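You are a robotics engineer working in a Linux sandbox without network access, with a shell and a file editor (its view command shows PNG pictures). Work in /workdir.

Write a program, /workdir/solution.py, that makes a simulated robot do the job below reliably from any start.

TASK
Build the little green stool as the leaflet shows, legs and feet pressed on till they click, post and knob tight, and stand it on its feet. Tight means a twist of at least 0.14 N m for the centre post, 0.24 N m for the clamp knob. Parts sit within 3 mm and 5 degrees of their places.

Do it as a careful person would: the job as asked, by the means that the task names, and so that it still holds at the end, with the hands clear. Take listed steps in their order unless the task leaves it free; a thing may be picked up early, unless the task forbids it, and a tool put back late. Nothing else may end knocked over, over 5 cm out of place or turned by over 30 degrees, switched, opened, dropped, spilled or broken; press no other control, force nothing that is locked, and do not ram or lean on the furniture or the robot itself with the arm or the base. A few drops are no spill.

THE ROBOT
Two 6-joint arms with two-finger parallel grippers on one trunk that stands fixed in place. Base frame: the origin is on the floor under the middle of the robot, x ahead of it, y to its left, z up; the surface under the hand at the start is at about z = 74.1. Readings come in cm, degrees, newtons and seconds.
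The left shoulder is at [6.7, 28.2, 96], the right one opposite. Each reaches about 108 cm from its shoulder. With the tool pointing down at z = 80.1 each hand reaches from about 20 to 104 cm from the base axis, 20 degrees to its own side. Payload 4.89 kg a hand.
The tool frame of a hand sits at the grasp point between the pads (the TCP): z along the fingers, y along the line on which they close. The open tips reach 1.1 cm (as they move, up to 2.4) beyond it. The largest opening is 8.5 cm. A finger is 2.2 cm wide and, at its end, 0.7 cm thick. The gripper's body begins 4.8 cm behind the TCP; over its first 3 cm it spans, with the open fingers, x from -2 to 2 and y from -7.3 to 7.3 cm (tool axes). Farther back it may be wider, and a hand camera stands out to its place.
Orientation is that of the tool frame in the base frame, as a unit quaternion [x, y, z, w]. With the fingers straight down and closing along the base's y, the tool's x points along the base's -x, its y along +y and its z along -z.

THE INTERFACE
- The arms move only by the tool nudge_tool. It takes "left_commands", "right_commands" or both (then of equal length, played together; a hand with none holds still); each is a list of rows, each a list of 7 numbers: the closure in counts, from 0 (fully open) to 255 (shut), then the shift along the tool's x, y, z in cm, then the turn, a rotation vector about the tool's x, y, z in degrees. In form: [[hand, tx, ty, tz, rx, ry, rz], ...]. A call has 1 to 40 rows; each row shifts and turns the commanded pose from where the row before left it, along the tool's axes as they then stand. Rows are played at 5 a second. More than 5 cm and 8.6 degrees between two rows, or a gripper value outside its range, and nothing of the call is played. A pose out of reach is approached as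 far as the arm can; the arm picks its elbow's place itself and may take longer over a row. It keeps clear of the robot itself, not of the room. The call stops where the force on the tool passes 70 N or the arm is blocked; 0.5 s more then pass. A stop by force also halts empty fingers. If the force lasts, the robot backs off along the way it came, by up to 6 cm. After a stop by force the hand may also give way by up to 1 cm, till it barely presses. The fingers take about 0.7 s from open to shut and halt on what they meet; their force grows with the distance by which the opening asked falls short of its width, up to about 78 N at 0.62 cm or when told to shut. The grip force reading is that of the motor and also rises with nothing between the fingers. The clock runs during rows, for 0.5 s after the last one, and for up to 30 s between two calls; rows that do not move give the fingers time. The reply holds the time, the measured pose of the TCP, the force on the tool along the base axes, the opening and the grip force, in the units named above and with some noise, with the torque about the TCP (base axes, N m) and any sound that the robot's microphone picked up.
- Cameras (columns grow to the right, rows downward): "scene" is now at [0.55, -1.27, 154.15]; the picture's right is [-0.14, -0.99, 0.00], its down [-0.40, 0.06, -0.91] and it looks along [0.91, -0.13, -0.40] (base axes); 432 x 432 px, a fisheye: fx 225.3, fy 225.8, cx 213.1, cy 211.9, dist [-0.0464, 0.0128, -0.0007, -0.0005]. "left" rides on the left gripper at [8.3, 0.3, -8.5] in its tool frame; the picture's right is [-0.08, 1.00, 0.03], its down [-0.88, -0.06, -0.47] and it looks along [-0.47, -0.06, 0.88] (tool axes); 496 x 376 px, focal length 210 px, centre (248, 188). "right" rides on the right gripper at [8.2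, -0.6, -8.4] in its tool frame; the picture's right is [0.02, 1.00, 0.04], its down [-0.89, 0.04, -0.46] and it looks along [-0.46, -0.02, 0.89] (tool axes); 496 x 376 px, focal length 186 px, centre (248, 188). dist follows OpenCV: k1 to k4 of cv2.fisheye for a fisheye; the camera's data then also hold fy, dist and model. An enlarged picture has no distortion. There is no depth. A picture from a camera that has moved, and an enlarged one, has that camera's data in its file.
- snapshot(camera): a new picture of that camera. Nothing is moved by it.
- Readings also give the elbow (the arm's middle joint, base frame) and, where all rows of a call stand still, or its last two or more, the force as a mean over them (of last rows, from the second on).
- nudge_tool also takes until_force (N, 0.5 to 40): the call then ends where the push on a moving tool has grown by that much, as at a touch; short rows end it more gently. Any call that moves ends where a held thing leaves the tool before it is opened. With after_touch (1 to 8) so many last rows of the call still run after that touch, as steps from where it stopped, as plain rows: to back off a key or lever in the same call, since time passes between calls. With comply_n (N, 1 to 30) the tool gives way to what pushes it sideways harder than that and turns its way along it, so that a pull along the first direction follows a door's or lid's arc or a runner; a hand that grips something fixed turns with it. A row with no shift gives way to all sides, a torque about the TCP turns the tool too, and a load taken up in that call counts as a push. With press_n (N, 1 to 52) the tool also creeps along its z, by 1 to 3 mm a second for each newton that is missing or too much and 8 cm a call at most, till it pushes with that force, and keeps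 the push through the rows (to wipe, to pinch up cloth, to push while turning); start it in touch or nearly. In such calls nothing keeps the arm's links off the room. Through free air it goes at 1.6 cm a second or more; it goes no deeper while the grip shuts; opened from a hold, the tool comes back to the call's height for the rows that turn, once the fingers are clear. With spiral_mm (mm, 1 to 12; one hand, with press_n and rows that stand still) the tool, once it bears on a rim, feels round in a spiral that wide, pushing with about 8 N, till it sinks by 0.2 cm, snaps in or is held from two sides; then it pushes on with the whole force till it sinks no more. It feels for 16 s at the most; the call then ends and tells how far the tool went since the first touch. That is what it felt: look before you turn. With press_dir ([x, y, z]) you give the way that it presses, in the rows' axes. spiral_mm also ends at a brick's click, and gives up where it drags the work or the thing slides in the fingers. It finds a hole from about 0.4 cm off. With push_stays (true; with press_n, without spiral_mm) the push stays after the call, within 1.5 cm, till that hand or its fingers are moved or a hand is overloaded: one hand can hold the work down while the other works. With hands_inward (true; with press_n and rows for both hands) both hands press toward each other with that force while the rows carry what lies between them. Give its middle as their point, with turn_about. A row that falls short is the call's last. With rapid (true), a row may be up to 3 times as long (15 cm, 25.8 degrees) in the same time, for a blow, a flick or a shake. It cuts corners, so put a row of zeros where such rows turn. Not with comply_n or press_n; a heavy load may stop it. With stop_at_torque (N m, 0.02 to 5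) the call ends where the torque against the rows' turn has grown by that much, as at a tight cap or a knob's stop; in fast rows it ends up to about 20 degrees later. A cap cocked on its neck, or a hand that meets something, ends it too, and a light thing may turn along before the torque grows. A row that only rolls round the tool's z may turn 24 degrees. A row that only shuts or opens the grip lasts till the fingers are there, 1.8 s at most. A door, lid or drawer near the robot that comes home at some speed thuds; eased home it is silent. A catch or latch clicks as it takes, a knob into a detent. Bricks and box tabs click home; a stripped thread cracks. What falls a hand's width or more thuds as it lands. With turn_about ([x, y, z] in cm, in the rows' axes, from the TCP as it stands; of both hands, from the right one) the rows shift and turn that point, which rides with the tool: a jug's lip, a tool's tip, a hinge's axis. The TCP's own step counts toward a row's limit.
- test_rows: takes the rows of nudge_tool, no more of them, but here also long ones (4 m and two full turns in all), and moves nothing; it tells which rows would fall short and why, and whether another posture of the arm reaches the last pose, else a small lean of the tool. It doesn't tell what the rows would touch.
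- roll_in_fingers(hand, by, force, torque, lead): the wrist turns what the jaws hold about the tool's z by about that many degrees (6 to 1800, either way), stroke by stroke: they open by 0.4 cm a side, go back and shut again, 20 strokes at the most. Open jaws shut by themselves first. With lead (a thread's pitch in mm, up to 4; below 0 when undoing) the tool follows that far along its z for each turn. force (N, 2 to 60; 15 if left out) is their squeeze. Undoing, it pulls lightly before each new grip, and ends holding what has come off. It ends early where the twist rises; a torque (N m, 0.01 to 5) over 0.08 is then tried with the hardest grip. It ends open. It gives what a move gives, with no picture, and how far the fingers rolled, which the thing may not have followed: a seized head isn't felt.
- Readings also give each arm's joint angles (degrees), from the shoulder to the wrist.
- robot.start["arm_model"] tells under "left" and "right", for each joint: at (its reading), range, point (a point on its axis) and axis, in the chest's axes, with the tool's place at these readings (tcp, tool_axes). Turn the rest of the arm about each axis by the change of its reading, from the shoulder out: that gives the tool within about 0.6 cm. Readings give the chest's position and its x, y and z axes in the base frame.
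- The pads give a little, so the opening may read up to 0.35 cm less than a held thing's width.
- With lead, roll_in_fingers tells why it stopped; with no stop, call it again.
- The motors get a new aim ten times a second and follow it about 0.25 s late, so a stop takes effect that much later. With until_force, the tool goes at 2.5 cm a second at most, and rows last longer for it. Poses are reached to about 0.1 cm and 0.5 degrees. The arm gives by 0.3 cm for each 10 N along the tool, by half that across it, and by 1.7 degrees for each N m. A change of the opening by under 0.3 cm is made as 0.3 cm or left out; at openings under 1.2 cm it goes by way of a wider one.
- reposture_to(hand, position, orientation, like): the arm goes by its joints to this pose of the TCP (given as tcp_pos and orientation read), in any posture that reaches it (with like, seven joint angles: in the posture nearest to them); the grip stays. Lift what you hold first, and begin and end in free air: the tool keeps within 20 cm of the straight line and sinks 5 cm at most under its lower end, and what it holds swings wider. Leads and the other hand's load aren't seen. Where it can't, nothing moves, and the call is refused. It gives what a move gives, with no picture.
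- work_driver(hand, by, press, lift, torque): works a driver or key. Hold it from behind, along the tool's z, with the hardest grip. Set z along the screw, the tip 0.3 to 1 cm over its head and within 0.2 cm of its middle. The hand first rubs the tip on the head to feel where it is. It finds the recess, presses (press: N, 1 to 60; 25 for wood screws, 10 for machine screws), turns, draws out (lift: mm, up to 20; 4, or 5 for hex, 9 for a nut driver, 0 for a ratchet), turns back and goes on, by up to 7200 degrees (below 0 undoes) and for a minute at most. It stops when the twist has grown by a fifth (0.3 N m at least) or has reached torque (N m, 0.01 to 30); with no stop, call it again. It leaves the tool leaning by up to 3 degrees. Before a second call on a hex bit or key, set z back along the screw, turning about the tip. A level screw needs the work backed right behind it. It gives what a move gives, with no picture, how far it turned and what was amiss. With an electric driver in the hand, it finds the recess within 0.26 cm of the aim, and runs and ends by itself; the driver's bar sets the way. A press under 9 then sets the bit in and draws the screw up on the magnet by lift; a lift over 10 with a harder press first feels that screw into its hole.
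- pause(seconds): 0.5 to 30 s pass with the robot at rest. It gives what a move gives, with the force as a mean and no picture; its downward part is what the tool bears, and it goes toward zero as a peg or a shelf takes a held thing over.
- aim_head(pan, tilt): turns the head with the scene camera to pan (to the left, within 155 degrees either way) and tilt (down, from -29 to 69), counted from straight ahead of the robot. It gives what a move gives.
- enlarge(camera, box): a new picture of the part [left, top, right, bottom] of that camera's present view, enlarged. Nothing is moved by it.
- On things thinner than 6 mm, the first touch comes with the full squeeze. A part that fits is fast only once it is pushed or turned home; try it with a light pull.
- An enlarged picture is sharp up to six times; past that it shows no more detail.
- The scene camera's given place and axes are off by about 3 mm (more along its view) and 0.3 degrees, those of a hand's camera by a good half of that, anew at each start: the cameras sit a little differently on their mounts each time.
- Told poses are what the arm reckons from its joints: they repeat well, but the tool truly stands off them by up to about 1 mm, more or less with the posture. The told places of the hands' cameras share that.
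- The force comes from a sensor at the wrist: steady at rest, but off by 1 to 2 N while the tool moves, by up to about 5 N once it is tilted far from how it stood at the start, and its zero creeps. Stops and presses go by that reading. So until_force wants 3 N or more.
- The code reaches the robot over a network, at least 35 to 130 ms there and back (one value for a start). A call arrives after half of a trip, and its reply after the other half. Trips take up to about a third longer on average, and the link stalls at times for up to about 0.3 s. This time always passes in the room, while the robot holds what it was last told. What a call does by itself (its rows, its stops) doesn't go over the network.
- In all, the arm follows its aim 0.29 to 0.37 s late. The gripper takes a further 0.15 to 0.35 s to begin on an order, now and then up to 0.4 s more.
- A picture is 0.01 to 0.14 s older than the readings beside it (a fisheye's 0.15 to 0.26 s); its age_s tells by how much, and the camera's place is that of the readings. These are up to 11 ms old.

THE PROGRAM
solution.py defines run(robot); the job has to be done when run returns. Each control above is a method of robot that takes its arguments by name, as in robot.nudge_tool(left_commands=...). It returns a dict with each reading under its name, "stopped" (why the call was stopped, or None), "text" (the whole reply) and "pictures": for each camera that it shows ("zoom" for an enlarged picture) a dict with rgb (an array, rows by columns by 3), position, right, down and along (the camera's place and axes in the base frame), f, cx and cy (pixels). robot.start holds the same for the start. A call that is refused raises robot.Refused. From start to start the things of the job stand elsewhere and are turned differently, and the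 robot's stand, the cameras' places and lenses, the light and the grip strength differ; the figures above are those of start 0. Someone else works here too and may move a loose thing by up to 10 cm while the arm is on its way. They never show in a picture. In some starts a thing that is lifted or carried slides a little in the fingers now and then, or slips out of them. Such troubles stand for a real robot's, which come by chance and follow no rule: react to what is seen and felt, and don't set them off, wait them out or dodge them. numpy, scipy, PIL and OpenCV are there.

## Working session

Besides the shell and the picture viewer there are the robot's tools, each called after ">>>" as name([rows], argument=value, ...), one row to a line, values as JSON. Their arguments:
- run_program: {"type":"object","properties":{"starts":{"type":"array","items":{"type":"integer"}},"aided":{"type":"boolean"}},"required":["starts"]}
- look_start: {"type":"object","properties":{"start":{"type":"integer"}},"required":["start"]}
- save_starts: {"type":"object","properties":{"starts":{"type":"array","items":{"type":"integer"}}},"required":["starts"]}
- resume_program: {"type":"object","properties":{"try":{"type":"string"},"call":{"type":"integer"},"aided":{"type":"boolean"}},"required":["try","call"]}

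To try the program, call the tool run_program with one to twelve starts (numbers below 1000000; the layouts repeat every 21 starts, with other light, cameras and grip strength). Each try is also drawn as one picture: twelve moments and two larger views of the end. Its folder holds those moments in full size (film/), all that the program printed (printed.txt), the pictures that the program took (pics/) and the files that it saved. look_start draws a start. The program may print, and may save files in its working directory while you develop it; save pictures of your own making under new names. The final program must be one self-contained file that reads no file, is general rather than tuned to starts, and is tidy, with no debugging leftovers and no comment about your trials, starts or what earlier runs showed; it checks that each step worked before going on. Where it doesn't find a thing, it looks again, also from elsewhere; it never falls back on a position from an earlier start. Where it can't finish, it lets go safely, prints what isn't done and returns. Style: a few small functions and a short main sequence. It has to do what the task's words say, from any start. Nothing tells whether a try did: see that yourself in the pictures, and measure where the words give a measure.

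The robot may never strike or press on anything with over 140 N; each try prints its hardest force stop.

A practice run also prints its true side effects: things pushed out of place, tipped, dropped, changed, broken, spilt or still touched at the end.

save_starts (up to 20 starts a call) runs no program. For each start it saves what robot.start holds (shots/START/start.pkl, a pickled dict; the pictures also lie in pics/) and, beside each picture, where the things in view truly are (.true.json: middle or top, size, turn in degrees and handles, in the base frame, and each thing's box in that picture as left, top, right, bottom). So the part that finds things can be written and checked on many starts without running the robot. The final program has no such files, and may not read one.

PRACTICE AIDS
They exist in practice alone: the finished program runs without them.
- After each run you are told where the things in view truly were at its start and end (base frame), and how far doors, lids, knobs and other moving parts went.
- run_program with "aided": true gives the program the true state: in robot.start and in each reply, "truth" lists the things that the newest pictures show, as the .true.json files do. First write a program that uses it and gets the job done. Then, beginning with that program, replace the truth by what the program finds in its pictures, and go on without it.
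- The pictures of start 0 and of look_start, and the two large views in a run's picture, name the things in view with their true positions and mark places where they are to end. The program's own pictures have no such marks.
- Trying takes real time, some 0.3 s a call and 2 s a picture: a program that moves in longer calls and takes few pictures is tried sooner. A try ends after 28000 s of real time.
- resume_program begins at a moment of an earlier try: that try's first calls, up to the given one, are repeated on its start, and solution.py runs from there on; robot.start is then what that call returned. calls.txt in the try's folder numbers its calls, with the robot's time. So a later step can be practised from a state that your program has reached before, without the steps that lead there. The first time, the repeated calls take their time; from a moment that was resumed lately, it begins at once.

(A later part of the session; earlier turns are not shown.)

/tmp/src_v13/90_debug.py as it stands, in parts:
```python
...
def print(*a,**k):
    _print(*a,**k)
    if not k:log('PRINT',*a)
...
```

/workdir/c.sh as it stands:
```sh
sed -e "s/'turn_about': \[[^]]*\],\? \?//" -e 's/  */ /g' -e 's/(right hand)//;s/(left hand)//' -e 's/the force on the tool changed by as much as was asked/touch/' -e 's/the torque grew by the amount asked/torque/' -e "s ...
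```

View /workdir/runs/059_start148/film.png

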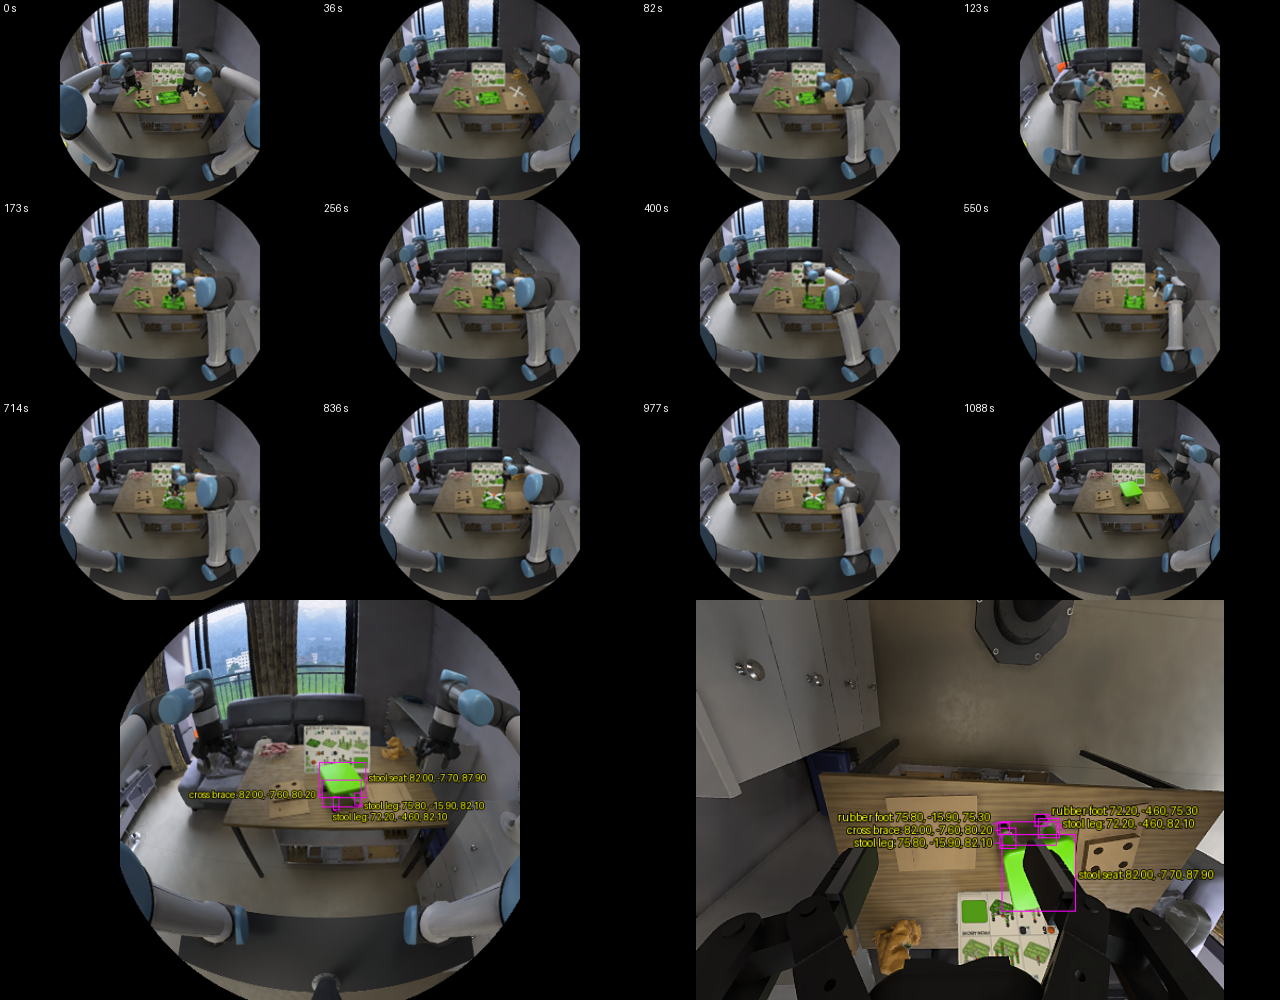

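```bash
cd /workdir && python - <<'E'
for r in ('059','060'):
    L=[l.split() for l in open(f'runs/{r}_start148/calls.txt')]
    s='';t=0
    for n,tt,_,name in L:
        tt=float(tt)
        s+= (f' [{n}]' if int(n)%10==0 else '')+(f' {tt-t:.1f}' if name=='nudge_tool' else ' '+name[0].upper());t=tt
    print(r,s if r=='059' else '','\n')
E
grep -n '== \(mount\|tighten\)' runs/060_start148/log.txt; awk '/== tighten knob/,/== mount foot/' runs/060_start148/log.txt | sh c.sh 170 | head -60
```

```text
059  A S S S 2.3 E E 3.5 S [10] S 3.9 3.6 S 3.1 S 3.7 4.2 S 2.7 [20] S 2.6 S 4.0 E E 3.4 S S 7.8 [30] 3.0 3.5 1.8 S E 3.4 E E 3.3 S [40] S 8.7 2.6 E 1.7 E 1.1 1.2 2.7 1.3 [50] 1.4 1.3 1.6 2.4 3.6 1.5 1.4 3.2 E 1.7 [60] E 5.0 3.6 1.3 2.6 1.3 1.4 1.3 1.6 E [70] E 3.4 3.9 E E E 1.3 3.1 1.2 1.5 [80] 1.2 1.5 1.4 E E 4.1 3.3 E E 1.3 [90] 2.5 S E 3.7 E E 2.9 S S E [100] E 2.9 2.8 E E 2.3 S E 1.1 1.1 [110] 2.4 8.4 1.5 1.4 S E 1.5 1.5 1.6 1.5 [120] 4.5 2.8 1.8 1.1 1.3 1.4 1.0 9.0 1.4 1.9 [130] 4.0 1.3 1.2 1.5 1.4 8.5 1.4 1.3 4.1 1.0 [140] 1.3 1.4 1.3 9.0 1.6 1.7 1.7 1.6 1.8 1.6 [150] 1.7 1.6 1.7 1.6 1.7 1.7 1.6 1.7 1.5 1.2 [160] 1.5 4.9 3.0 E 1.7 E 1.3 1.2 2.7 1.3 [170] 1.4 1.2 1.7 E E 4.0 3.6 E E E [180] 1.3 2.9 1.3 1.4 1.4 1.5 1.5 E E 4.2 [190] 4.4 E E S E 1.1 1.1 3.6 2.3 1.5 [200] 1.4 1.5 4.4 3.8 E 1.7 E 1.3 1.3 2.6 [210] 1.3 1.4 1.3 1.6 E E 3.4 3.7 E E [220] E 1.3 3.1 1.3 1.4 1.3 1.2 1.5 E E [230] 4.1 4.5 E E S E 1.1 1.2 4.3 2.2 [240] 1.5 1.9 1.4 4.5 4.3 E 1.7 E 1.4 1.2 [250] 2.7 1.2 1.5 1.2 1.7 E E 4.7 3.7 E [260] E E 1.3 3.1 1.2 1.4 1.3 1.2 1.7 E [270] E 3.9 5.1 E E S E 1.1 1.0 1.7 [280] 4.9 1.5 1.4 1.5 3.8 4.1 E 1.7 E 1.2 [290] 1.3 2.6 1.5 1.4 1.8 1.7 E E 3.0 3.6 [300] E E E 1.3 2.9 1.3 1.4 1.3 1.2 1.5 [310] E E 3.9 4.6 E E S E 1.1 1.1 [320] 1.8 7.0 1.5 1.2 1.5 1.3 3.6 E 2.1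 E [330] 1.7 1.2 2.7 1.1 1.4 1.2 1.7 E E 4.0 [340] E E S E 1.1 1.1 1.3 6.8 1.4 1.3 [350] 1.4 4.0 E 1.7 E 1.1 1.3 2.7 1.4 1.4 [360] 1.3 1.7 E E 4.6 E E 2.9 S E [370] 1.1 1.0 1.9 8.5 1.4 1.5 S E 1.3 1.4 [380] 1.3 1.5 4.5 2.8 2.0 1.1 1.6 1.4 1.5 5.1 [390] 1.7 1.6 1.7 1.6 1.7 1.7 1.6 1.7 1.6 1.7 [400] 1.6 1.7 1.6 1.7 1.7 1.6 1.7 1.6 1.5 1.2 [410] 2.9 1.1 1.4 1.5 1.4 5.6 1.7 1.6 1.7 1.6 [420] 1.7 1.6 1.7 1.6 1.7 1.7 1.6 1.7 1.6 1.7 [430] 1.6 1.7 1.6 1.7 1.5 1.3 2.8 1.1 1.2 1.4 [440] 1.5 5.5 1.6 1.7 1.6 1.7 1.6 1.7 1.6 1.7 [450] 1.7 1.6 1.7 1.6 1.7 1.7 1.6 1.7 1.6 1.9 [460] 1.4 1.3 2.9 1.0 1.3 1.4 1.5 3.9 1.7 1.7 [470] 1.6 1.7 1.6 1.7 1.6 1.7 1.6 1.7 1.7 1.6 [480] 1.7 1.7 1.6 1.7 1.6 1.7 1.4 1.3 1.4 2.4 [490] E 2.3 E 1.7 1.3 2.7 1.2 1.3 1.2 1.1 [500] 0.9 0.8 0.9 0.8 0.9 0.8 0.9 1.6 E E [510] 3.8 E E S E 1.1 1.1 1.1 12.3 1.4 [520] 1.3 1.5 3.0 E 1.7 E 2.9 1.3 2.6 1.3 [530] 1.6 0.8 1.1 0.8 0.9 0.8 0.9 0.8 0.9 0.8 [540] 1.7 E E 4.6 E E S E 1.1 1.0 [550] 2.9 1.5 1.2 1.3 1.6 2.0 2.3 1.5 1.0 1.5 [560] 1.4 3.8 3.1 E 2.1 E 1.2 1.3 2.7 1.5 [570] 2.3 0.8 1.1 0.8 0.9 0.8 0.9 0.8 0.9 0.9 [580] 1.6 E E 1.3 3.5 E E S E 1.1 [590] 1.1 2.1 5.5 1.5 1.2 1.5 3.9 3.7 E 2.3 [600] E 1.8 1.2 2.7 1.2 1.3 0.9 1.0 0.9 0.8 [610] 0.9 0.9 0.8 0.9 0.8 1.7 E E 4.1 E [620] E S E 1.1 1.1 1.6 3.4 1.5 1.2 1.5 [630] 7.0 S E 2.9 1.5 6.2 1.3 1.3 1.7 6.7 [640] E E 3.6 S S 6.0 2.3 S E 2.9 [650] 2.0 8.3 6.7 2.2 2.3 2.2 1.8 2.2 2.1 2.2 [660] 1.7 2.2 3.9 E E 3.6 S S 3.6 

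060  

68:== mount post real 64
151:== tighten post real 172
193:== mount leg real 283
247:== mount leg real 350
301:== mount leg real 416
355:== mount leg real 486
409:== mount brace real 554
444:== mount knob real 635
486:== tighten knob real 708
550:== mount foot real 955
594:== mount foot real 1007
637:== mount foot real 1053
689:== mount foot real 1144
== tighten knob real 708
 #365 t616 R18 [75.33, -10.86, 91.8] F[0.0, -0.5, 0.3] Mz-0.01 op5.08/0 q7=-160
 #366 t619 {until_force: 5} R11 [75.32, -10.66, 86.76] F[-0.1, -0.8, 0.2] Mz-0.02 op5.08/0 q7=-160
 #367 t621 R1 [75.33, -10.71, 86.79] F[0.5, -0.1, 0.4] Mz-0.01 op3.28/32 q7=-160
 #368 t622 R2 [75.33, -10.71, 86.79] F[0.2, -0.1, 0.3] Mz-0.04 op3.28/32 q7=-160
 #369 t623 R1 [75.32, -10.71, 86.79] F[0.3, -0.3, 0.0] Mz-0.02 op3.64/0 q7=-160
 #370 t625 R1 [75.32, -10.71, 86.79] F[0.1, -0.1, 0.0] Mz-0.02 op3.35/0 q7=-160
 #371 t626 R1 [75.32, -10.71, 86.8] F[-0.1, 0.0, 0.5] Mz0.01 op3.28/31 q7=-160
 #372 t635 {press_n: 16, stop_at_torque: 0.192} R40 [75.36, -10.66, 86.7] F[-3.3, -1.7, 15.6] Mz0.0 op3.28/32 q7=160
 #373 t636 R4 [75.36, -10.66, 86.7] F[-0.4, -0.3, 2.6] Mz-0.03 op3.28/32 q7=160
 #374 t637 R1 [75.36, -10.66, 86.58] F[0.1, 0.1, -0.1] Mz-0.02 op5.04/0 q7=160
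 #375 t641 R17 [75.29, -10.81, 86.83] F[0.3, -0.6, -0.2] Mz-0.02 op5.04/0 q7=-160
 #376 t642 R2 [75.29, -10.81, 86.84] F[0.1, -0.4, -0.4] Mz-0.03 op5.04/0 q7=-160
 #377 t644 R1 [75.29, -10.81, 86.84] F[0.2, -0.5, -0.1] Mz-0.03 op3.64/0 q7=-160
 #378 t645 R1 [75.3, -10.76, 86.85] F[0.0, 1.5, 0.2] Mz-0.04 op3.4/1 q7=-160
 #379 t646 R1 [75.29, -10.8, 86.87] F[0.2, 2.0, 0.4] Mz-0.04 op3.28/31 q7=-160
 #380 t655 {press_n: 16, stop_at_torque: 0.192} R40 [75.35, -10.81, 86.75] F[-4.0, -0.3, 17.1] Mz-0.01 op3.28/32 q7=160
 #381 t656 R4 [75.35, -10.81, 86.75] F[-0.2, -0.1, -0.1] Mz-0.03 op3.28/32 q7=160
 #382 t658 R1 [75.36, -10.9, 86.76] F[0.3, 0.0, -0.6] Mz-0.03 op5.08/0 q7=160
 #383 t662 R17 [75.27, -10.74, 86.78] F[-0.1, -0.6, -0.4] Mz-0.03 op5.08/0 q7=-160
 #384 t663 R2 [75.27, -10.74, 86.78] F[0.0, -0.3, -0.5] Mz-0.03 op5.08/0 q7=-160
 #385 t664 R1 [75.27, -10.74, 86.78] F[0.2, -0.6, -0.2] Mz-0.03 op3.69/0 q7=-160
 #386 t666 R1 [75.27, -10.76, 86.78] F[0.0, -1.6, -0.8] Mz-0.04 op3.4/1 q7=-160
 #387 t667 R1 [75.26, -10.79, 86.8] F[0.2, -2.5, -0.1] Mz-0.04 op3.32/32 q7=-160
 #388 t676 {press_n: 16, stop_at_torque: 0.192} R40 [75.31, -10.8, 86.63] F[-2.8, -2.4, 14.7] Mz0.01 op3.32/31 q7=160
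 #389 t677 R4 [75.31, -10.8, 86.64] F[-0.1, -1.3, 2.0] Mz-0.01 op3.32/32 q7=160
 #390 t678 R1 [75.31, -10.8, 86.51] F[-0.4, -0.5, 0.1] Mz-0.01 op5.12/0 q7=160
 #391 t682 R17 [75.3, -10.77, 86.85] F[-0.2, -0.5, -0.2] Mz-0.02 op5.12/0 q7=-160
 #392 t684 R2 [75.31, -10.77, 86.85] F[-0.1, -0.2, 0.0] Mz-0.02 op5.12/0 q7=-160
 #393 t685 R1 [75.3, -10.77, 86.85] F[0.2, -0.3, 0.1] Mz-0.02 op3.72/0 q7=-160
 #394 t686 R1 [75.3, -10.77, 86.85] F[-0.3, -0.6, -0.1] Mz-0.03 op3.4/0 q7=-160
 #395 t688 R1 [75.3, -10.77, 86.86] F[0.3, -0.1, 0.3] Mz-0.03 op3.35/32 q7=-160
 #396 t696 {press_n: 16, stop_at_torque: 0.192} R39 [75.35, -10.81, 86.64] F[-4.0, -2.4, 15.5] Mz0.0 op3.32/32 q7=152
 #397 t698 R4 [75.34, -10.81, 86.65] F[-0.6, -1.0, 2.5] Mz-0.03 op3.32/31 q7=152
 #398 t699 R1 [75.34, -10.81, 86.54] F[0.2, -0.5, 0.0] Mz-0.01 op5.12/0 q7=152
 #399 t703 R17 [75.28, -10.74, 86.85] F[0.0, -0.8, -0.2] Mz-0.02 op5.12/0 q7=-160
 #400 t704 R2 [75.3, -10.75, 86.84] F[-0.3, -0.3, -0.5] Mz-0.01 op5.12/0 q7=-160
 #401 t705 R1 [75.3, -10.75, 86.84] F[-0.3, -0.2, -0.3] Mz-0.02 op3.64/0 q7=-160
 #402 t707 R1 [75.3, -10.75, 86.84] F[-0.2, -0.2, -0.4] Mz-0.01 op3.32/0 q7=-160
 #403 t708 R1 [75.3, -10.74, 86.85] F[0.1, 0.4, 0.2] Mz-0.01 op3.32/31 q7=-160
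 #404 t717 {press_n: 16, stop_at_torque: 0.192} R39 [75.34, -10.81, 86.69] F[-3.9, -1.4, 15.2] Mz0.02 op3.32/32 q7=152
 #405 t718 R4 [75.33, -10.81, 86.69] F[-0.8, -0.5, 2.6] Mz0.0 op3.32/32 q7=152
 #406 t719 R1 [75.34, -10.81, 86.58] F[0.0, -0.7, 0.0] Mz0.0 op5.08/0 q7=152
 #407 t723 R17 [75.28, -10.78, 86.79] F[0.4, -0.5, -0.2] Mz-0.02 op5.08/0 q7=-160
 #408 t724 R2 [75.28, -10.78, 86.79] F[0.2, -0.3, 0.1] Mz-0.02 op5.08/0 q7=-160
 #409 t726 R1 [75.28, -10.78, 86.79] F[0.4, -0.5, -0.3] Mz-0.02 op3.69/0 q7=-160
 #410 t727 R1 [75.28, -10.78, 86.79] F[0.2, -0.8, -0.1] Mz-0.02 op3.4/0 q7=-160
 #411 t728 R1 [75.29, -10.77, 86.81] F[0.3, -0.3, 0.3] Mz-0.04 op3.32/32 q7=-160
 #412 t731 {press_n: 16, stop_at_torque: 0.192} R39 [75.4, -10.66, 86.78] F[-1.2, -0.8, 1.8] Mz-0.21 op3.32/32 q7=-81 stopped in row 12 : torque
 #413 t733 {press_n: np.float64(10.0)} R5 [75.4, -10.66, 86.77] F[-1.9, -1.9, 10.0] Mz0.2 op3.32/32 q7=-81
 #414 t735 {press_n: np.float64(10.823529411764707)} R5 [75.4, -10.66, 86.77] F[-1.3, -1.7, 10.5] Mz0.19 op3.32/33 q7=-80
 #415 t736 {press_n: np.float64(11.647058823529411)} R5 [75.41, -10.66, 86.77] F[-1.9, -1.2, 10.8] Mz0.22 op3.32/32 q7=-78
 #416 t738 {press_n: np.float64(12.470588235294118)} R5 [75.41, -10.65, 86.77] F[-2.9, -1.7, 13.6] Mz0.27 op3.32/32 q7=-77
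 #417 t740 {press_n: np.float64(13.294117647058822)} R5 [75.42, -10.65, 86.76] F[-3.8, -2.4, 12.3] Mz0.33 op3.32/32 q7=-76
 #418 t741 {press_n: np.float64(14.117647058823529)} R5 [75.43, -10.65, 86.76] F[-2.3, -1.8, 12.7] Mz0.31 op3.32/32 q7=-74
 #419 t743 {press_n: np.float64(14.941176470588236)} R5 [75.44, -10.65, 86.76] F[-3.5, -2.0, 15.6] Mz0.37 op3.32/32 q7=-73
 #420 t744 {press_n: np.float64(15.764705882352942)} R5 [75.44, -10.65, 86.75] F[-3.3, -2.0, 15.4] Mz0.35 op3.32/32 q7=-72
 #421 t746 {press_n: np.float64(16.588235294117645)} R5 [75.45, -10.65, 86.74] F[-4.1, -2.6, 16.1] Mz0.39 op3.32/32 q7=-71
 #422 t748 {press_n: np.float64(17.41176470588235)} R5 [75.46, -10.64, 86.71] F[-3.1, -2.2, 17.2] Mz0.37 op3.32/32 q7=-69
 #423 t750 {press_n: np.float64(18.235294117647058)} R5 [75.48, -10.64, 86.69] F[-4.8, -3.0, 19.1] Mz0.4 op3.32/32 q7=-68
```

```bash
cd /workdir && cat src/20_arms.py
```

```text
# ---------------------------------------------------------------- the arms

OPEN = 8.5
STIFFNESS = 19.0
ARM_REACH = 80.5
ROLL_LIMIT = 168.0


class Arm:
    """One arm. The right one is reckoned as the mirror image of the left."""

    def __init__(self, rig, name, side):
        self.rig, self.name, self.side = rig, name, side
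        self.mirror = np.diag([1.0, side, 1.0, 1.0])
        self.base = np.array([6.0, 42.0 * side, 96.0])
        self.rest = pose([48, 33 * side, 120], DOWN)
        self.width, self.held, self.zero = OPEN, None, np.zeros(2)

    @property
    def other(self):
        return self.rig.right if self is self.rig.left else self.rig.left

    def reading(self, what):
        return np.array(self.rig.state[f'{self.name}_{what}'])

    @property
    def pose(self):
        return pose(self.reading('tcp_pos'), Rotation.from_quat(self.reading('orientation')).as_matrix())

    def posture(self, T):
        """The swivel and wrist angles for a pose, and the places of the three wrist joints."""
        T = self.mirror @ moved(T, -self.base) @ self.mirror
        last = T[:3, 3] - 24.2 * T[:3, 2]
        swivel = heading(last) + np.degrees(np.arcsin(13.4 / max(np.hypot(*last[:2]), 13.5)))
        plane = turn(Z, swivel)
        R = plane.T @ T[:3, :3] @ DOWN
        pitch = np.arctan2(R[0, 2], R[2, 2])
        wrist = np.degrees([pitch, -np.arcsin(np.clip(R[1, 2], -1, 1)), np.arctan2(R[1, 0], R[1, 1])])
        middle = last - plane @ [10 * np.cos(pitch), 0, -10 * np.sin(pitch)]
        joints = np.array([middle + 13.4 * plane[:, 1], middle, last])
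        return np.array([swivel, *wrist]), joints * [1, self.side, 1] + self.base

    def reaches(self, T, spare=0.0):
        (_, pitch, lean, roll), joints = self.posture(T)
        stretch = np.linalg.norm(joints[0] - self.base)
        return (25 < stretch < ARM_REACH - spare and abs(roll) < ROLL_LIMIT - 2 * spare
                and abs(lean) < 70 and abs(pitch) < 80)

    def balls(self, T, width):
        """Balls that fill the hand, the wrist and the end of the forearm."""
        joints = self.posture(T)[1]
        forearm = joints[0] + np.outer((8, 16, 24), unit(self.base - joints[0]))
        centres = np.vstack([joints, joints[:2].mean(0), forearm])
        return np.vstack([hand_balls(T, width), np.insert(centres, 3, 7, axis=1)])

    def oriented(self, angles):
        swivel, pitch, lean, roll = angles
        R = turn(Z, swivel) @ turn(Y, pitch) @ turn(X, lean) @ turn(Z, roll) @ DOWN
        return self.mirror[:3, :3] @ R @ self.mirror[:3, :3]

    def rolls(self, T, roll):
        """Poses from this one on, in which only the wrist rolls, up to this angle."""
        *others, first = self.posture(T)[0]
        return [pose(T[:3, 3], self.oriented([*others, a]))
                for a in np.linspace(first, roll, int(abs(roll - first) / 22) + 2)]

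    def unwound(self, T):
        """The pose, or the same with the fingers swapped, whichever needs less roll of the wrist."""
        return min((T, T @ pose(axes=turn(Z, 180))), key=lambda T: abs(self.posture(T)[0][3]))

    def drawn_in(self, T):
        """The pose, moved toward the shoulder until the arm is long enough."""
        for _ in range(80):
            out = self.posture(T)[1][0] - self.base
            if np.linalg.norm(out) < ARM_REACH:
                break
            T = moved(T, -0.5 * unit(out * [1, 1, 0]))
        return T

    def way(self, goal, lift):
        """Poses that lead to the goal without winding up the wrist, each raised by as much as lift asks."""
        def raised(T):
            return self.drawn_in(moved(T, lift(self, T) * Z))

        start, end = raised(self.pose), raised(goal)
        first, last = self.posture(start)[0], self.posture(end)[0]
        shift = end[:3, 3] - start[:3, 3]
        count = int(max(np.linalg.norm(shift) / 4.4, angle(start[:3, 2], end[:3, 2]) / 5.5)) + 1
        roll = last[3] - first[3] + last[0] - first[0]
        early = np.array([0, 0, 0, roll - np.clip(roll, -5 * count, 5 * count)])
        across = [pose(start[:3, 3] + f * shift, self.oriented((1 - f) * (first + early) + f * last))
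                  for f in np.linspace(0, 1, count + 1)[1:]]
        return [*map(raised, self.rolls(start, first[3] + early[3]) + across), goal]

    def row(self, shift=(0, 0, 0), spin=(0, 0, 0)):
        return [float(v) for v in (np.clip(255 * (1 - self.width / OPEN), 0, 255), *shift, *spin)]

    def rows(self, poses, step=4.6, start=None):
        rows, A = [], self.pose if start is None else start
        for B in poses:
            shift = B[:3, 3] - A[:3, 3]
            spin = Rotation.from_matrix(A[:3, :3].T @ B[:3, :3]).as_rotvec(degrees=True)
            length, size = np.linalg.norm(shift), np.linalg.norm(spin)
            if length < 1e-4 and np.abs(spin[:2]).max() < 1e-3 and size < 23:
                rows += [self.row(spin=spin * Z)] * int(size > 0.01)
            else:
                count = int(max(length / step, size / 8.2)) + 1
                rows += [self.row(shift / count @ A[:3, :3] @ turn(spin, size * i / count), spin / count)
                         for i in range(count)]
            A = B
        return rows or [self.row()]

    def play(self, rows, **options):
        return self.rig.play({self: rows}, **options)

    def check(self, goal):
        if apart(self.pose, goal) > 1.2 or np.abs(self.pose - goal)[:3, :3].max() > 0.08:
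            raise Failed(f'the {self.name} hand did not get to its place')

    def move(self, *poses, step=2.0):
        self.play(self.rows(poses, step) + [self.row()])
        self.check(poses[-1])

    def travel_rows(self, goal, lift):
        way = self.way(goal, lift)
        return self.rows(way[:-1]) + self.rows([goal], 2.0, way[-2]) + [self.row()]

    def feel(self, goal, force=5.0, step=0.3):
        """Goes toward the goal, and tells whether a touch stopped it."""
        return self.play(self.rows([goal], step), until_force=force)

    def grip(self, width=0.0):
        self.width = width
        self.play([self.row()])
        return self.reading('opening')

    @property
    def strain(self):
        """The upward force on the tool, and the twist about the vertical."""
        return np.array([self.reading('contact_force')[2], self.reading('moment')[2]]) - self.zero

    def tare(self):
        self.play([self.row()] * 2)
        self.zero = self.zero + self.strain

    def press(self, force, rows=None, **options):
        """Presses downward, through these rows or standing still."""
        return self.play(rows or [self.row()] * 8, press_n=force, press_dir=(-self.pose[2, :3]).tolist(), **options)

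    def rise(self, height):
        self.play([self.row(height * self.pose[2, :3])] + [self.row()] * 3)

    def ease(self):
        self.rise(max(self.strain[0] - 1, 0) / STIFFNESS)

    @property
    def empty(self):
        return self.reading('opening') < 1 or self.reading('gripper_force') < 3

    def release(self):
        self.held = None
        self.grip(min(self.reading('opening') + 1.8, OPEN))


class Rig:
    """The robot, with its newest readings and a count of the clicks that it heard."""

    def __init__(self, robot):
        self.robot, self.state, self.clicks = robot, dict(robot.start), 0
        self.left, self.right = self.arms = Arm(self, 'left', 1), Arm(self, 'right', -1)

    def call(self, name, **arguments):
        try:
            reply = getattr(self.robot, name)(**arguments)
        except self.robot.Refused as refusal:
            raise Failed(f'{name} was refused: {refusal}') from refusal
        self.state.update(reply)
        self.clicks += sum(line.startswith('heard') and ('snap' in line or 'click' in line)
                           for line in reply['text'].splitlines())
        for arm in self.arms:
            if arm.held and arm.empty:
                kind, arm.held = arm.held.kind, None
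                raise Failed(f'the {kind} slipped out of the {arm.name} hand')
        return reply

    def play(self, rows, **options):
        """Plays rows for one arm or both, and tells whether something stopped them."""
        count = max(map(len, rows.values()))
        rows = {f'{arm.name}_commands': own + [arm.row()] * (count - len(own)) for arm, own in rows.items()}
        return any(self.call('nudge_tool', **{key: own[i:i + 40] for key, own in rows.items()}, **options)['stopped']
                   for i in range(0, count, 40))
```

```bash
cd /workdir && awk '/== mount post/,/== mount leg/' runs/060_start148/log.txt | grep 'stop_at_torque' | sh c.sh 170; awk '/== mount knob/,/== tighten knob/' runs/060_start148/log.txt | sh c.sh 170 | tail -22; ls runs/059_start148/pics/*.png | awk -F/ '{print $4}' | awk -F_ '$1>340 && $1<495' | tr '\n' ' '; cat > solution.py <<'E'
def run(robot):
    s=robot.start
    print(s['text'][:900])
    r=robot.snapshot(camera='right')
    th=r['truth'];th=th['things'] if isinstance(th,dict) else th
    for t in th:
        if t['name'] in('stool seat','centre post','clamp knob','cross brace'):print(t['name'],t['centre'],t.get('tilt'),t.get('yaw'))
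E
```

```text
 #95 t162 {press_n: 10, stop_at_torque: 0.11200000000000002} R39 [74.65, -11.19, 83.14] F[1.6, 0.1, 10.1] Mz0.03 op2.56/32 q7=155
 #111 t194 {press_n: 16, stop_at_torque: 0.11200000000000002} R39 [74.69, -11.14, 82.55] F[-1.7, -0.9, 15.1] Mz0.03 op2.56/27 q7=152
 #119 t215 {press_n: 16, stop_at_torque: 0.11200000000000002} R40 [74.68, -11.12, 82.57] F[-2.4, 0.4, 16.2] Mz0.03 op2.56/27 q7=160
 #127 t235 {press_n: 16, stop_at_torque: 0.11200000000000002} R40 [74.7, -11.06, 82.65] F[-0.4, 0.1, 1.4] Mz-0.13 op2.56/26 q7=128 stopped in row 38 : torque
 #342 t579 R1 [73.6, -46.47, 77.47] F[0.3, -0.2, 0.0] Mz-0.02 op3.4/0 q7=5
 #343 t581 R1 [73.61, -46.47, 77.48] F[0.3, -0.4, 0.4] Mz-0.02 op3.28/32 q7=5
 #344 t582 R5 [73.61, -46.44, 81.55] F[0.7, -0.3, -0.5] Mz-0.05 op3.28/32 q7=5
LOAD knob [ 73.56 -46.42 79.88] ax[0.02 0. 1. ] q0.92 held [0.05 0.01 2.57] [-0. -0. -1.]
== line_up real 651
 #347 t587 R19 [75.16, -11.32, 89.13] F[0.0, -0.3, 0.1] Mz-0.01 op3.28/32 q7=-69
LOAD knob [ 75.17 -11.31 87.46] ax[-0. -0. 1.] q0.93 held [0.01 0. 2.56] [-0. 0. -1.]
 #350 t590 R11 [75.24, -11.34, 89.08] F[0.1, -0.4, 0.0] Mz-0.02 op3.28/32 q7=-159
SEAT seat [ 75.32 -10.79 76.04] ax[-0. -0. 1.] q0.63
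 #353 t592 R2 [75.34, -10.81, 88.37] F[0.2, -0.2, 0.1] Mz-0.02 op3.28/31 q7=-159
 #354 t593 R2 [75.34, -10.83, 88.36] F[0.0, -0.5, 0.0] Mz-0.02 op3.28/32 q7=-159
HOME [ 75.32 -10.79 86.59]
 #355 t595 {until_force: 4} R9 [75.31, -10.84, 87.17] F[0.0, -0.3, 0.4] Mz-0.02 op3.28/32 q7=-159 stopped in row 7 : touch
 #356 t603 {press_n: 10, stop_at_torque: 0.192} R39 [75.33, -10.84, 87.07] F[-2.3, -1.6, 10.0] Mz0.01 op3.28/32 q7=153
 #357 t605 R4 [75.33, -10.84, 87.07] F[-0.1, -0.6, 0.2] Mz-0.01 op3.28/32 q7=153
 #358 t606 R4 [75.35, -10.85, 87.86] F[0.0, -0.3, -10.5] Mz-0.03 op3.28/32 q7=153
 #361 t608 {until_force: 9} R3 [75.37, -10.83, 87.12] F[-0.3, -0.1, -9.9] Mz-0.01 op3.28/32 q7=153
FAST True seat [ 75.34 -10.78 76.58] ax[-0.01 -0.01 1. ] q0.70
 #362 t609 R4 [75.29, -10.74, 87.37] F[0.2, -0.5, -10.0] Mz-0.03 op3.28/32 q7=153
 #363 t610 R1 [75.34, -10.73, 87.46] F[0.3, -0.3, -0.5] Mz-0.03 op5.08/0 q7=153
 #364 t612 R4 [75.29, -10.75, 91.37] F[0.1, -0.3, -0.8] Mz-0.04 op5.08/0 q7=153
== tighten knob real 708
341_zoom.png 342_zoom.png 343_zoom.png 351_zoom.png 352_zoom.png 355_zoom.png 356_zoom.png 357_right.png 358_zoom.png 369_zoom.png 371_zoom.png 380_zoom.png 381_zoom.png 383_zoom.png 384_zoom.png 385_right.png 386_zoom.png 395_zoom.png 397_zoom.png 406_zoom.png 407_zoom.png 409_zoom.png 410_zoom.png 412_right.png 413_zoom.png 421_right.png 422_zoom.png 
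```

>>> resume_program(try="059_start148", call=373, aided=true)

```text
start 148: the program ran to its end; ended at 609 s after 1 calls; force stops 0; side effects: ks knob is still touched; picture: runs/061_start148/film.png
truly, at the start (base frame, cm): stool seat middle [82.2, -6.9, 76.0], turned -79.0 degrees; cross brace middle [92.9, -42.0, 75.9], turned 1.0 degrees; centre post middle [81.4, 5.9, 75.5], turned 101.0 degrees; stool leg middle [71.1, 25.8, 76.5], turned -47.0 degrees; stool leg middle [71.1, 18.6, 76.5], turned -34.0 degrees; stool leg middle [91.0, 39.1, 75.7], turned 57.0 degrees; stool leg middle [99.0, 30.7, 75.7], turned -103.0 degrees; clamp knob middle [73.6, -46.5, 75.9], turned -45.0 degrees; rubber foot middle [75.5, 15.7, 76.1], turned 19.0 degrees; rubber foot middle [70.0, -35.3, 76.0], turned 121.0 degrees; rubber foot middle [95.7, -25.0, 75.3], turned -21.0 degrees; rubber foot middle [65.4, -46.3, 75.9], turned 44.0 degrees; stool leg insert middle [81.0, 21.1, 75.7], turned -77.0 degrees; stool brace insert middle [79.6, -37.1, 74.8], turned -86.0 degrees
truly, at the end (base frame, cm): stool seat middle [75.6, -12.1, 76.4], turned -100.0 degrees; cross brace middle [75.5, -11.9, 83.8], turned 80.0 degrees; centre post middle [75.6, -11.9, 81.0], turned -46.0 degrees; stool leg middle [82.9, -4.7, 82.0], turned 166.0 degrees; stool leg middle [79.9, -21.2, 82.5], turned 1.0 degrees; stool leg middle [68.3, -19.1, 82.5], turned 70.0 degrees; stool leg middle [71.2, -2.6, 82.0], turned 176.0 degrees; clamp knob middle [75.6, -11.8, 85.8], turned -165.0 degrees; rubber foot middle [75.5, 15.7, 76.1], turned 19.0 degrees; rubber foot middle [70.0, -35.2, 76.0], turned 121.0 degrees; rubber foot middle [95.7, -25.0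, 75.3], turned -21.0 degrees; stool brace insert middle [79.7, -37.1, 74.8], turned -86.0 degrees; stool leg insert middle [81.0, 21.1, 75.7], turned -77.0 degrees; stool leaflet middle [114.5, -7.4, 87.5], turned -89.0 degrees
t: 609.4
left_tcp_pos: [48.01, 33.03, 120.01]
left_orientation: [0.001, 1.0, 0.001, 0.002]
left_contact_force: [0.4, -0.4, 0.0]
left_moment: [0.06, 0.07, -0.02]
left_opening: 4.8
left_gripper_force: 0.0
left_joint angles: [-6.0, -10.7, 0.0, 91.3, 80.7, 90.1, -6.1]
left_elbow: [-1.8, 40.49, 137.8]
right_tcp_pos: [75.66, -11.74, 87.35]
right_orientation: [0.944, 0.331, 0.004, 0.002]
right_contact_force: [0.0, 1.5, 10.9]
right_moment: [-0.19, -0.28, 0.01]
right_opening: 3.28
right_gripper_force: 31.8
right_joint angles: [13.4, 42.6, 0.0, 71.3, 114.4, 90.2, 154.7]
right_elbow: [33.79, -34.71, 127.29]
right joints allow a turn about the tool's z of: [20.0, -330.0]
chest position: [-0.03, 0.02, 95.99]
chest axes: [[1.0, 0.0, 0.0003], [0.0, 1.0, -0.0001], [-0.0003, 0.0001, 1.0]]
head pan, tilt: [-0.1, 42.0]
stool seat [75.6, -12.1, 76.4] 2 -100.0
cross brace [75.5, -11.9, 83.8] 2 80.0
centre post [75.6, -11.9, 81.0] 2 -46.0
clamp knob [75.6, -11.8, 85.8] 2 -165.0
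```

```bash
cd /workdir && cat > solution.py <<'E'
def show(robot,s):
    print(*[s['right_'+k] for k in('tcp_pos','contact_force','moment','opening','gripper_force')],s['right_joint angles'][6],s.get('stopped'),[l for l in s['text'].split('\n') if l.startswith('heard')])
    r=robot.snapshot(camera='right')
    th=r['truth'];th=th['things'] if isinstance(th,dict) else th
    print('    ',*[(t['name'][-5:],t['centre'],t.get('tilt'),t.get('yaw')) for t in th if t['name'] in('stool seat','centre post','clamp knob','cross brace')])
def run(robot):
    show(robot,robot.start)
    for i in range(8):
        show(robot,robot.nudge_tool(right_commands=[[255,0,0,0,0,0,0],[255,0,0,0,0,0,4]]+[[255,0,0,0,0,0,0]]*3,press_n=16+i))
E
```

```text
(no output)
```

>>> resume_program(try="059_start148", call=389, aided=true)

```text
start 148: the program ran to its end; ended at 652 s after 17 calls; force stops 0; side effects: ks brace is still touched; ks knob is still touched; picture: runs/062_start148/film.png
truly, at the start (base frame, cm): stool seat middle [82.2, -6.9, 76.0], turned -79.0 degrees; cross brace middle [92.9, -42.0, 75.9], turned 1.0 degrees; centre post middle [81.4, 5.9, 75.5], turned 101.0 degrees; stool leg middle [71.1, 25.8, 76.5], turned -47.0 degrees; stool leg middle [71.1, 18.6, 76.5], turned -34.0 degrees; stool leg middle [91.0, 39.1, 75.7], turned 57.0 degrees; stool leg middle [99.0, 30.7, 75.7], turned -103.0 degrees; clamp knob middle [73.6, -46.5, 75.9], turned -45.0 degrees; rubber foot middle [75.5, 15.7, 76.1], turned 19.0 degrees; rubber foot middle [70.0, -35.3, 76.0], turned 121.0 degrees; rubber foot middle [95.7, -25.0, 75.3], turned -21.0 degrees; rubber foot middle [65.4, -46.3, 75.9], turned 44.0 degrees; stool leg insert middle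 [81.0, 21.1, 75.7], turned -77.0 degrees; stool brace insert middle [79.6, -37.1, 74.8], turned -86.0 degrees
truly, at the end (base frame, cm): stool seat middle [75.7, -12.1, 76.4], turned -100.0 degrees; cross brace middle [75.6, -11.8, 83.8], turned 80.0 degrees; centre post middle [75.7, -11.9, 81.0], turned -45.0 degrees; stool leg middle [83.0, -4.6, 82.0], turned 166.0 degrees; stool leg middle [80.1, -21.2, 82.5], turned 1.0 degrees; stool leg middle [68.4, -19.1, 82.5], turned 70.0 degrees; stool leg middle [71.3, -2.6, 82.0], turned 176.0 degrees; clamp knob middle [75.7, -11.8, 85.7], turned 2.0 degrees; rubber foot middle [75.5, 15.7, 76.1], turned 19.0 degrees; rubber foot middle [70.0, -35.2, 76.0], turned 121.0 degrees; rubber foot middle [95.7, -25.0, 75.3], turned -21.0 degrees; rubber foot middle [65.4, -46.3, 75.9], turned 44.0 degrees; stool brace insert middle [79.7, -37.1, 74.8], turned -86.0 degrees; stool leg insert middle [81.0, 21.1, 75.7], turned -77.0 degrees; stool leaflet middle [114.5, -7.4, 87.5], turned -89.0 degrees
[75.55, -11.79, 86.72] [-0.6, 0.1, 0.9] [-0.04, 0.05, -0.06] 3.28 31.5 2.7 stopped in row 21 (right hand): the torque grew by the amount asked; the commanded pose is now the measured one []
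     (' seat', [75.6, -12.1, 76.4], 2, -100.0) ('brace', [75.6, -11.9, 83.8], 2, 80.0) (' post', [75.6, -11.9, 81.0], 2, -45.0) (' knob', [75.6, -11.8, 85.8], 2, 33.0)
[75.64, -11.74, 86.71] [-3.6, 0.8, 16.8] [-0.1, 0.13, 0.0] 3.28 31.9 6.5 None []
     (' seat', [75.6, -12.1, 76.4], 2, -100.0) ('brace', [75.6, -11.8, 83.8], 2, 80.0) (' post', [75.7, -11.9, 81.0], 2, -45.0) (' knob', [75.7, -11.8, 85.8], 2, 29.0)
[75.67, -11.73, 86.71] [-3.8, -1.2, 16.4] [-0.24, -0.06, 0.11] 3.28 32.2 10.7 None []
     (' seat', [75.7, -12.1, 76.4], 2, -100.0) ('brace', [75.6, -11.8, 83.8], 2, 80.0) (' post', [75.7, -11.9, 81.0], 2, -45.0) (' knob', [75.7, -11.8, 85.8], 2, 25.0)
[75.65, -11.75, 86.71] [-2.8, 0.7, 17.0] [-0.27, -0.04, 0.05] 3.28 31.7 14.7 None []
     (' seat', [75.7, -12.1, 76.4], 2, -100.0) ('brace', [75.6, -11.8, 83.8], 2, 80.0) (' post', [75.7, -11.9, 81.0], 2, -45.0) (' knob', [75.7, -11.8, 85.7], 2, 21.0)
[75.66, -11.75, 86.7] [-3.5, -0.5, 18.6] [-0.45, 0.1, 0.1] 3.28 32.0 18.6 None []
     (' seat', [75.7, -12.1, 76.4], 2, -100.0) ('brace', [75.6, -11.8, 83.8], 2, 80.0) (' post', [75.7, -11.9, 81.0], 2, -45.0) (' knob', [75.7, -11.8, 85.7], 2, 18.0)
[75.68, -11.75, 86.7] [-3.6, -0.5, 19.6] [-0.5, 0.03, 0.09] 3.28 31.7 22.6 None []
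     (' seat', [75.7, -12.1, 76.4], 2, -100.0) ('brace', [75.6, -11.8, 83.8], 2, 80.0) (' post', [75.7, -11.9, 81.0], 2, -45.0) (' knob', [75.7, -11.8, 85.7], 2, 14.0)
[75.69, -11.74, 86.7] [-3.6, -0.9, 21.4] [-0.47, 0.05, 0.12] 3.28 31.6 26.8 None []
     (' seat', [75.7, -12.1, 76.4], 2, -100.0) ('brace', [75.6, -11.8, 83.8], 2, 80.0) (' post', [75.7, -11.9, 81.0], 2, -45.0) (' knob', [75.7, -11.8, 85.7], 2, 10.0)
[75.66, -11.76, 86.7] [-2.2, -1.3, 20.5] [-0.47, 0.15, 0.18] 3.28 32.1 30.5 None []
     (' seat', [75.7, -12.1, 76.4], 2, -100.0) ('brace', [75.6, -11.8, 83.8], 2, 80.0) (' post', [75.7, -11.9, 81.0], 2, -45.0) (' knob', [75.7, -11.8, 85.7], 2, 6.0)
[75.67, -11.75, 86.7] [-2.0, -1.2, 22.6] [-0.46, 0.23, 0.16] 3.28 32.1 34.6 None []
     (' seat', [75.7, -12.1, 76.4], 2, -100.0) ('brace', [75.6, -11.8, 83.8], 2, 80.0) (' post', [75.7, -11.9, 81.0], 2, -45.0) (' knob', [75.7, -11.8, 85.7], 2, 2.0)
```

```bash
cd /workdir && cat > solution.py <<'E'
def run(robot):
    s=robot.start
    print(*[s['right_'+k] for k in('tcp_pos','contact_force','moment','opening','gripper_force')])
    r=robot.snapshot(camera='scene')
    th=r['truth'];th=th['things'] if isinstance(th,dict) else th
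    print('    ',*[(t['name'][-12:],t['centre'],t.get('tilt'),t.get('yaw'),t.get('size')) for t in th if t['name'] in('stool seat','stool brace insert')])
E
cat src/40_vision.py | sed -n '/^def fit/,$p'
```

```text
def fit(part, views, doubt, reach=1.0, calibrate=False):
    """The part, moved till its outline lies on the views' edges.

    doubt tells how far off its shifts and turns may be, in its own axes. With calibrate,
    the part's size and the cameras' errors are found too.
    """
    cameras = list({view.camera: None for view in views}) if calibrate else []
    doubt = np.concatenate([doubt, [0.03 * calibrate]] + [camera.doubt for camera in cameras])
    state = np.concatenate([np.zeros(7)] + [camera.error / camera.doubt for camera in cameras])
    free = np.eye(len(state))[doubt > 0]

    def misses(state):
        change = state * doubt
        guess, errors = part.changed(change), dict(zip(cameras, change[7:].reshape(-1, 6)))
        return np.concatenate([
            ((view.project(guess.point(local), errors.get(view.camera)) - found) * normals).sum(1) / blur
            for view, local, normals, found, blur in matches])

    for span in np.geomspace(reach, 0.2, 6):
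        guess, matches, weights = part.changed(state * doubt), [], []
        for view in views:
            points, normals, found, weight = view.edges(guess, span)
            blur = 0.6 + 0.04 * view.focal / np.linalg.norm(guess.middle - view.told[:3, 3])
            matches.append((view, placed(inverse(guess.pose), points) / guess.scale, normals, found, blur))
            weights.extend(weight)
        for _ in range(2):
            miss = misses(state)
            trust = 0.3 * np.array(weights) / (1 + (miss * 0.15 / span) ** 2) ** 2
            J = np.stack([misses(state + 1e-3 * step) - miss for step in free]) / 1e-3
            state = state - np.linalg.solve(J * trust @ J.T + np.eye(len(J)), J * trust @ miss + free @ state) @ free
        for camera, error in zip(cameras, (state * doubt)[7:].reshape(-1, 6)):
            camera.error = error
    result = part.changed(state * doubt)
    result.quality = np.sum(weights * np.exp(-(misses(state) / 1.5) ** 2)) / max(len(weights), 30)
    return result
```

>>> resume_program(try="059_start148", call=108, aided=true)

```text
start 148: the program ran to its end; ended at 170 s after 1 calls; force stops 0; side effects: ks post is still touched; picture: runs/063_start148/film.png
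truly, at the start (base frame, cm): stool seat middle [82.2, -6.9, 76.0], turned -79.0 degrees; cross brace middle [92.9, -42.0, 75.9], turned 1.0 degrees; centre post middle [81.4, 5.9, 75.5], turned 101.0 degrees; stool leg middle [71.1, 25.8, 76.5], turned -47.0 degrees; stool leg middle [71.1, 18.6, 76.5], turned -34.0 degrees; stool leg middle [91.0, 39.1, 75.7], turned 57.0 degrees; stool leg middle [99.0, 30.7, 75.7], turned -103.0 degrees; clamp knob middle [73.6, -46.5, 75.9], turned -45.0 degrees; rubber foot middle [75.5, 15.7, 76.1], turned 19.0 degrees; rubber foot middle [70.0, -35.3, 76.0], turned 121.0 degrees; rubber foot middle [95.7, -25.0, 75.3], turned -21.0 degrees; rubber foot middle [65.4, -46.3, 75.9], turned 44.0 degrees; stool leg insert middle [81.0, 21.1, 75.7], turned -77.0 degrees; stool brace insert middle [79.6, -37.1, 74.8], turned -86.0 degrees
truly, at the end (base frame, cm): stool seat middle [74.7, -11.3, 76.4], turned -101.0 degrees; cross brace middle [92.9, -42.0, 75.9], turned 1.0 degrees; centre post middle [74.7, -11.2, 82.9], turned 130.0 degrees; stool leg middle [71.1, 25.8, 76.5], turned -47.0 degrees; stool leg middle [71.1, 18.6, 76.5], turned -34.0 degrees; stool leg middle [91.0, 39.1, 75.7], turned 57.0 degrees; stool leg middle [99.0, 30.7, 75.7], turned -103.0 degrees; rubber foot middle [75.5, 15.7, 76.1], turned 19.0 degrees; rubber foot middle [70.0, -35.3, 76.0], turned 121.0 degrees; rubber foot middle [95.7, -25.0, 75.3], turned -21.0 degrees; stool brace insert middle [79.6, -37.1, 74.8], turned -86.0 degrees; stool leg insert middle [81.0, 21.1, 75.7], turned -77.0 degrees; stool leaflet middle [114.5, -7.4, 87.5], turned -89.0 degrees
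[74.53, -11.2, 84.8] [-0.4, -0.7, -1.3] [0.12, -0.07, 0.0] 2.56 31.8
     ('stool seat', [74.7, -11.3, 76.4], 2, -101.0, [23.0, 18.0, 3.6]) ('brace insert', [79.6, -37.1, 74.8], 0, -86.0, [26.5, 28.4, 1.3])
```

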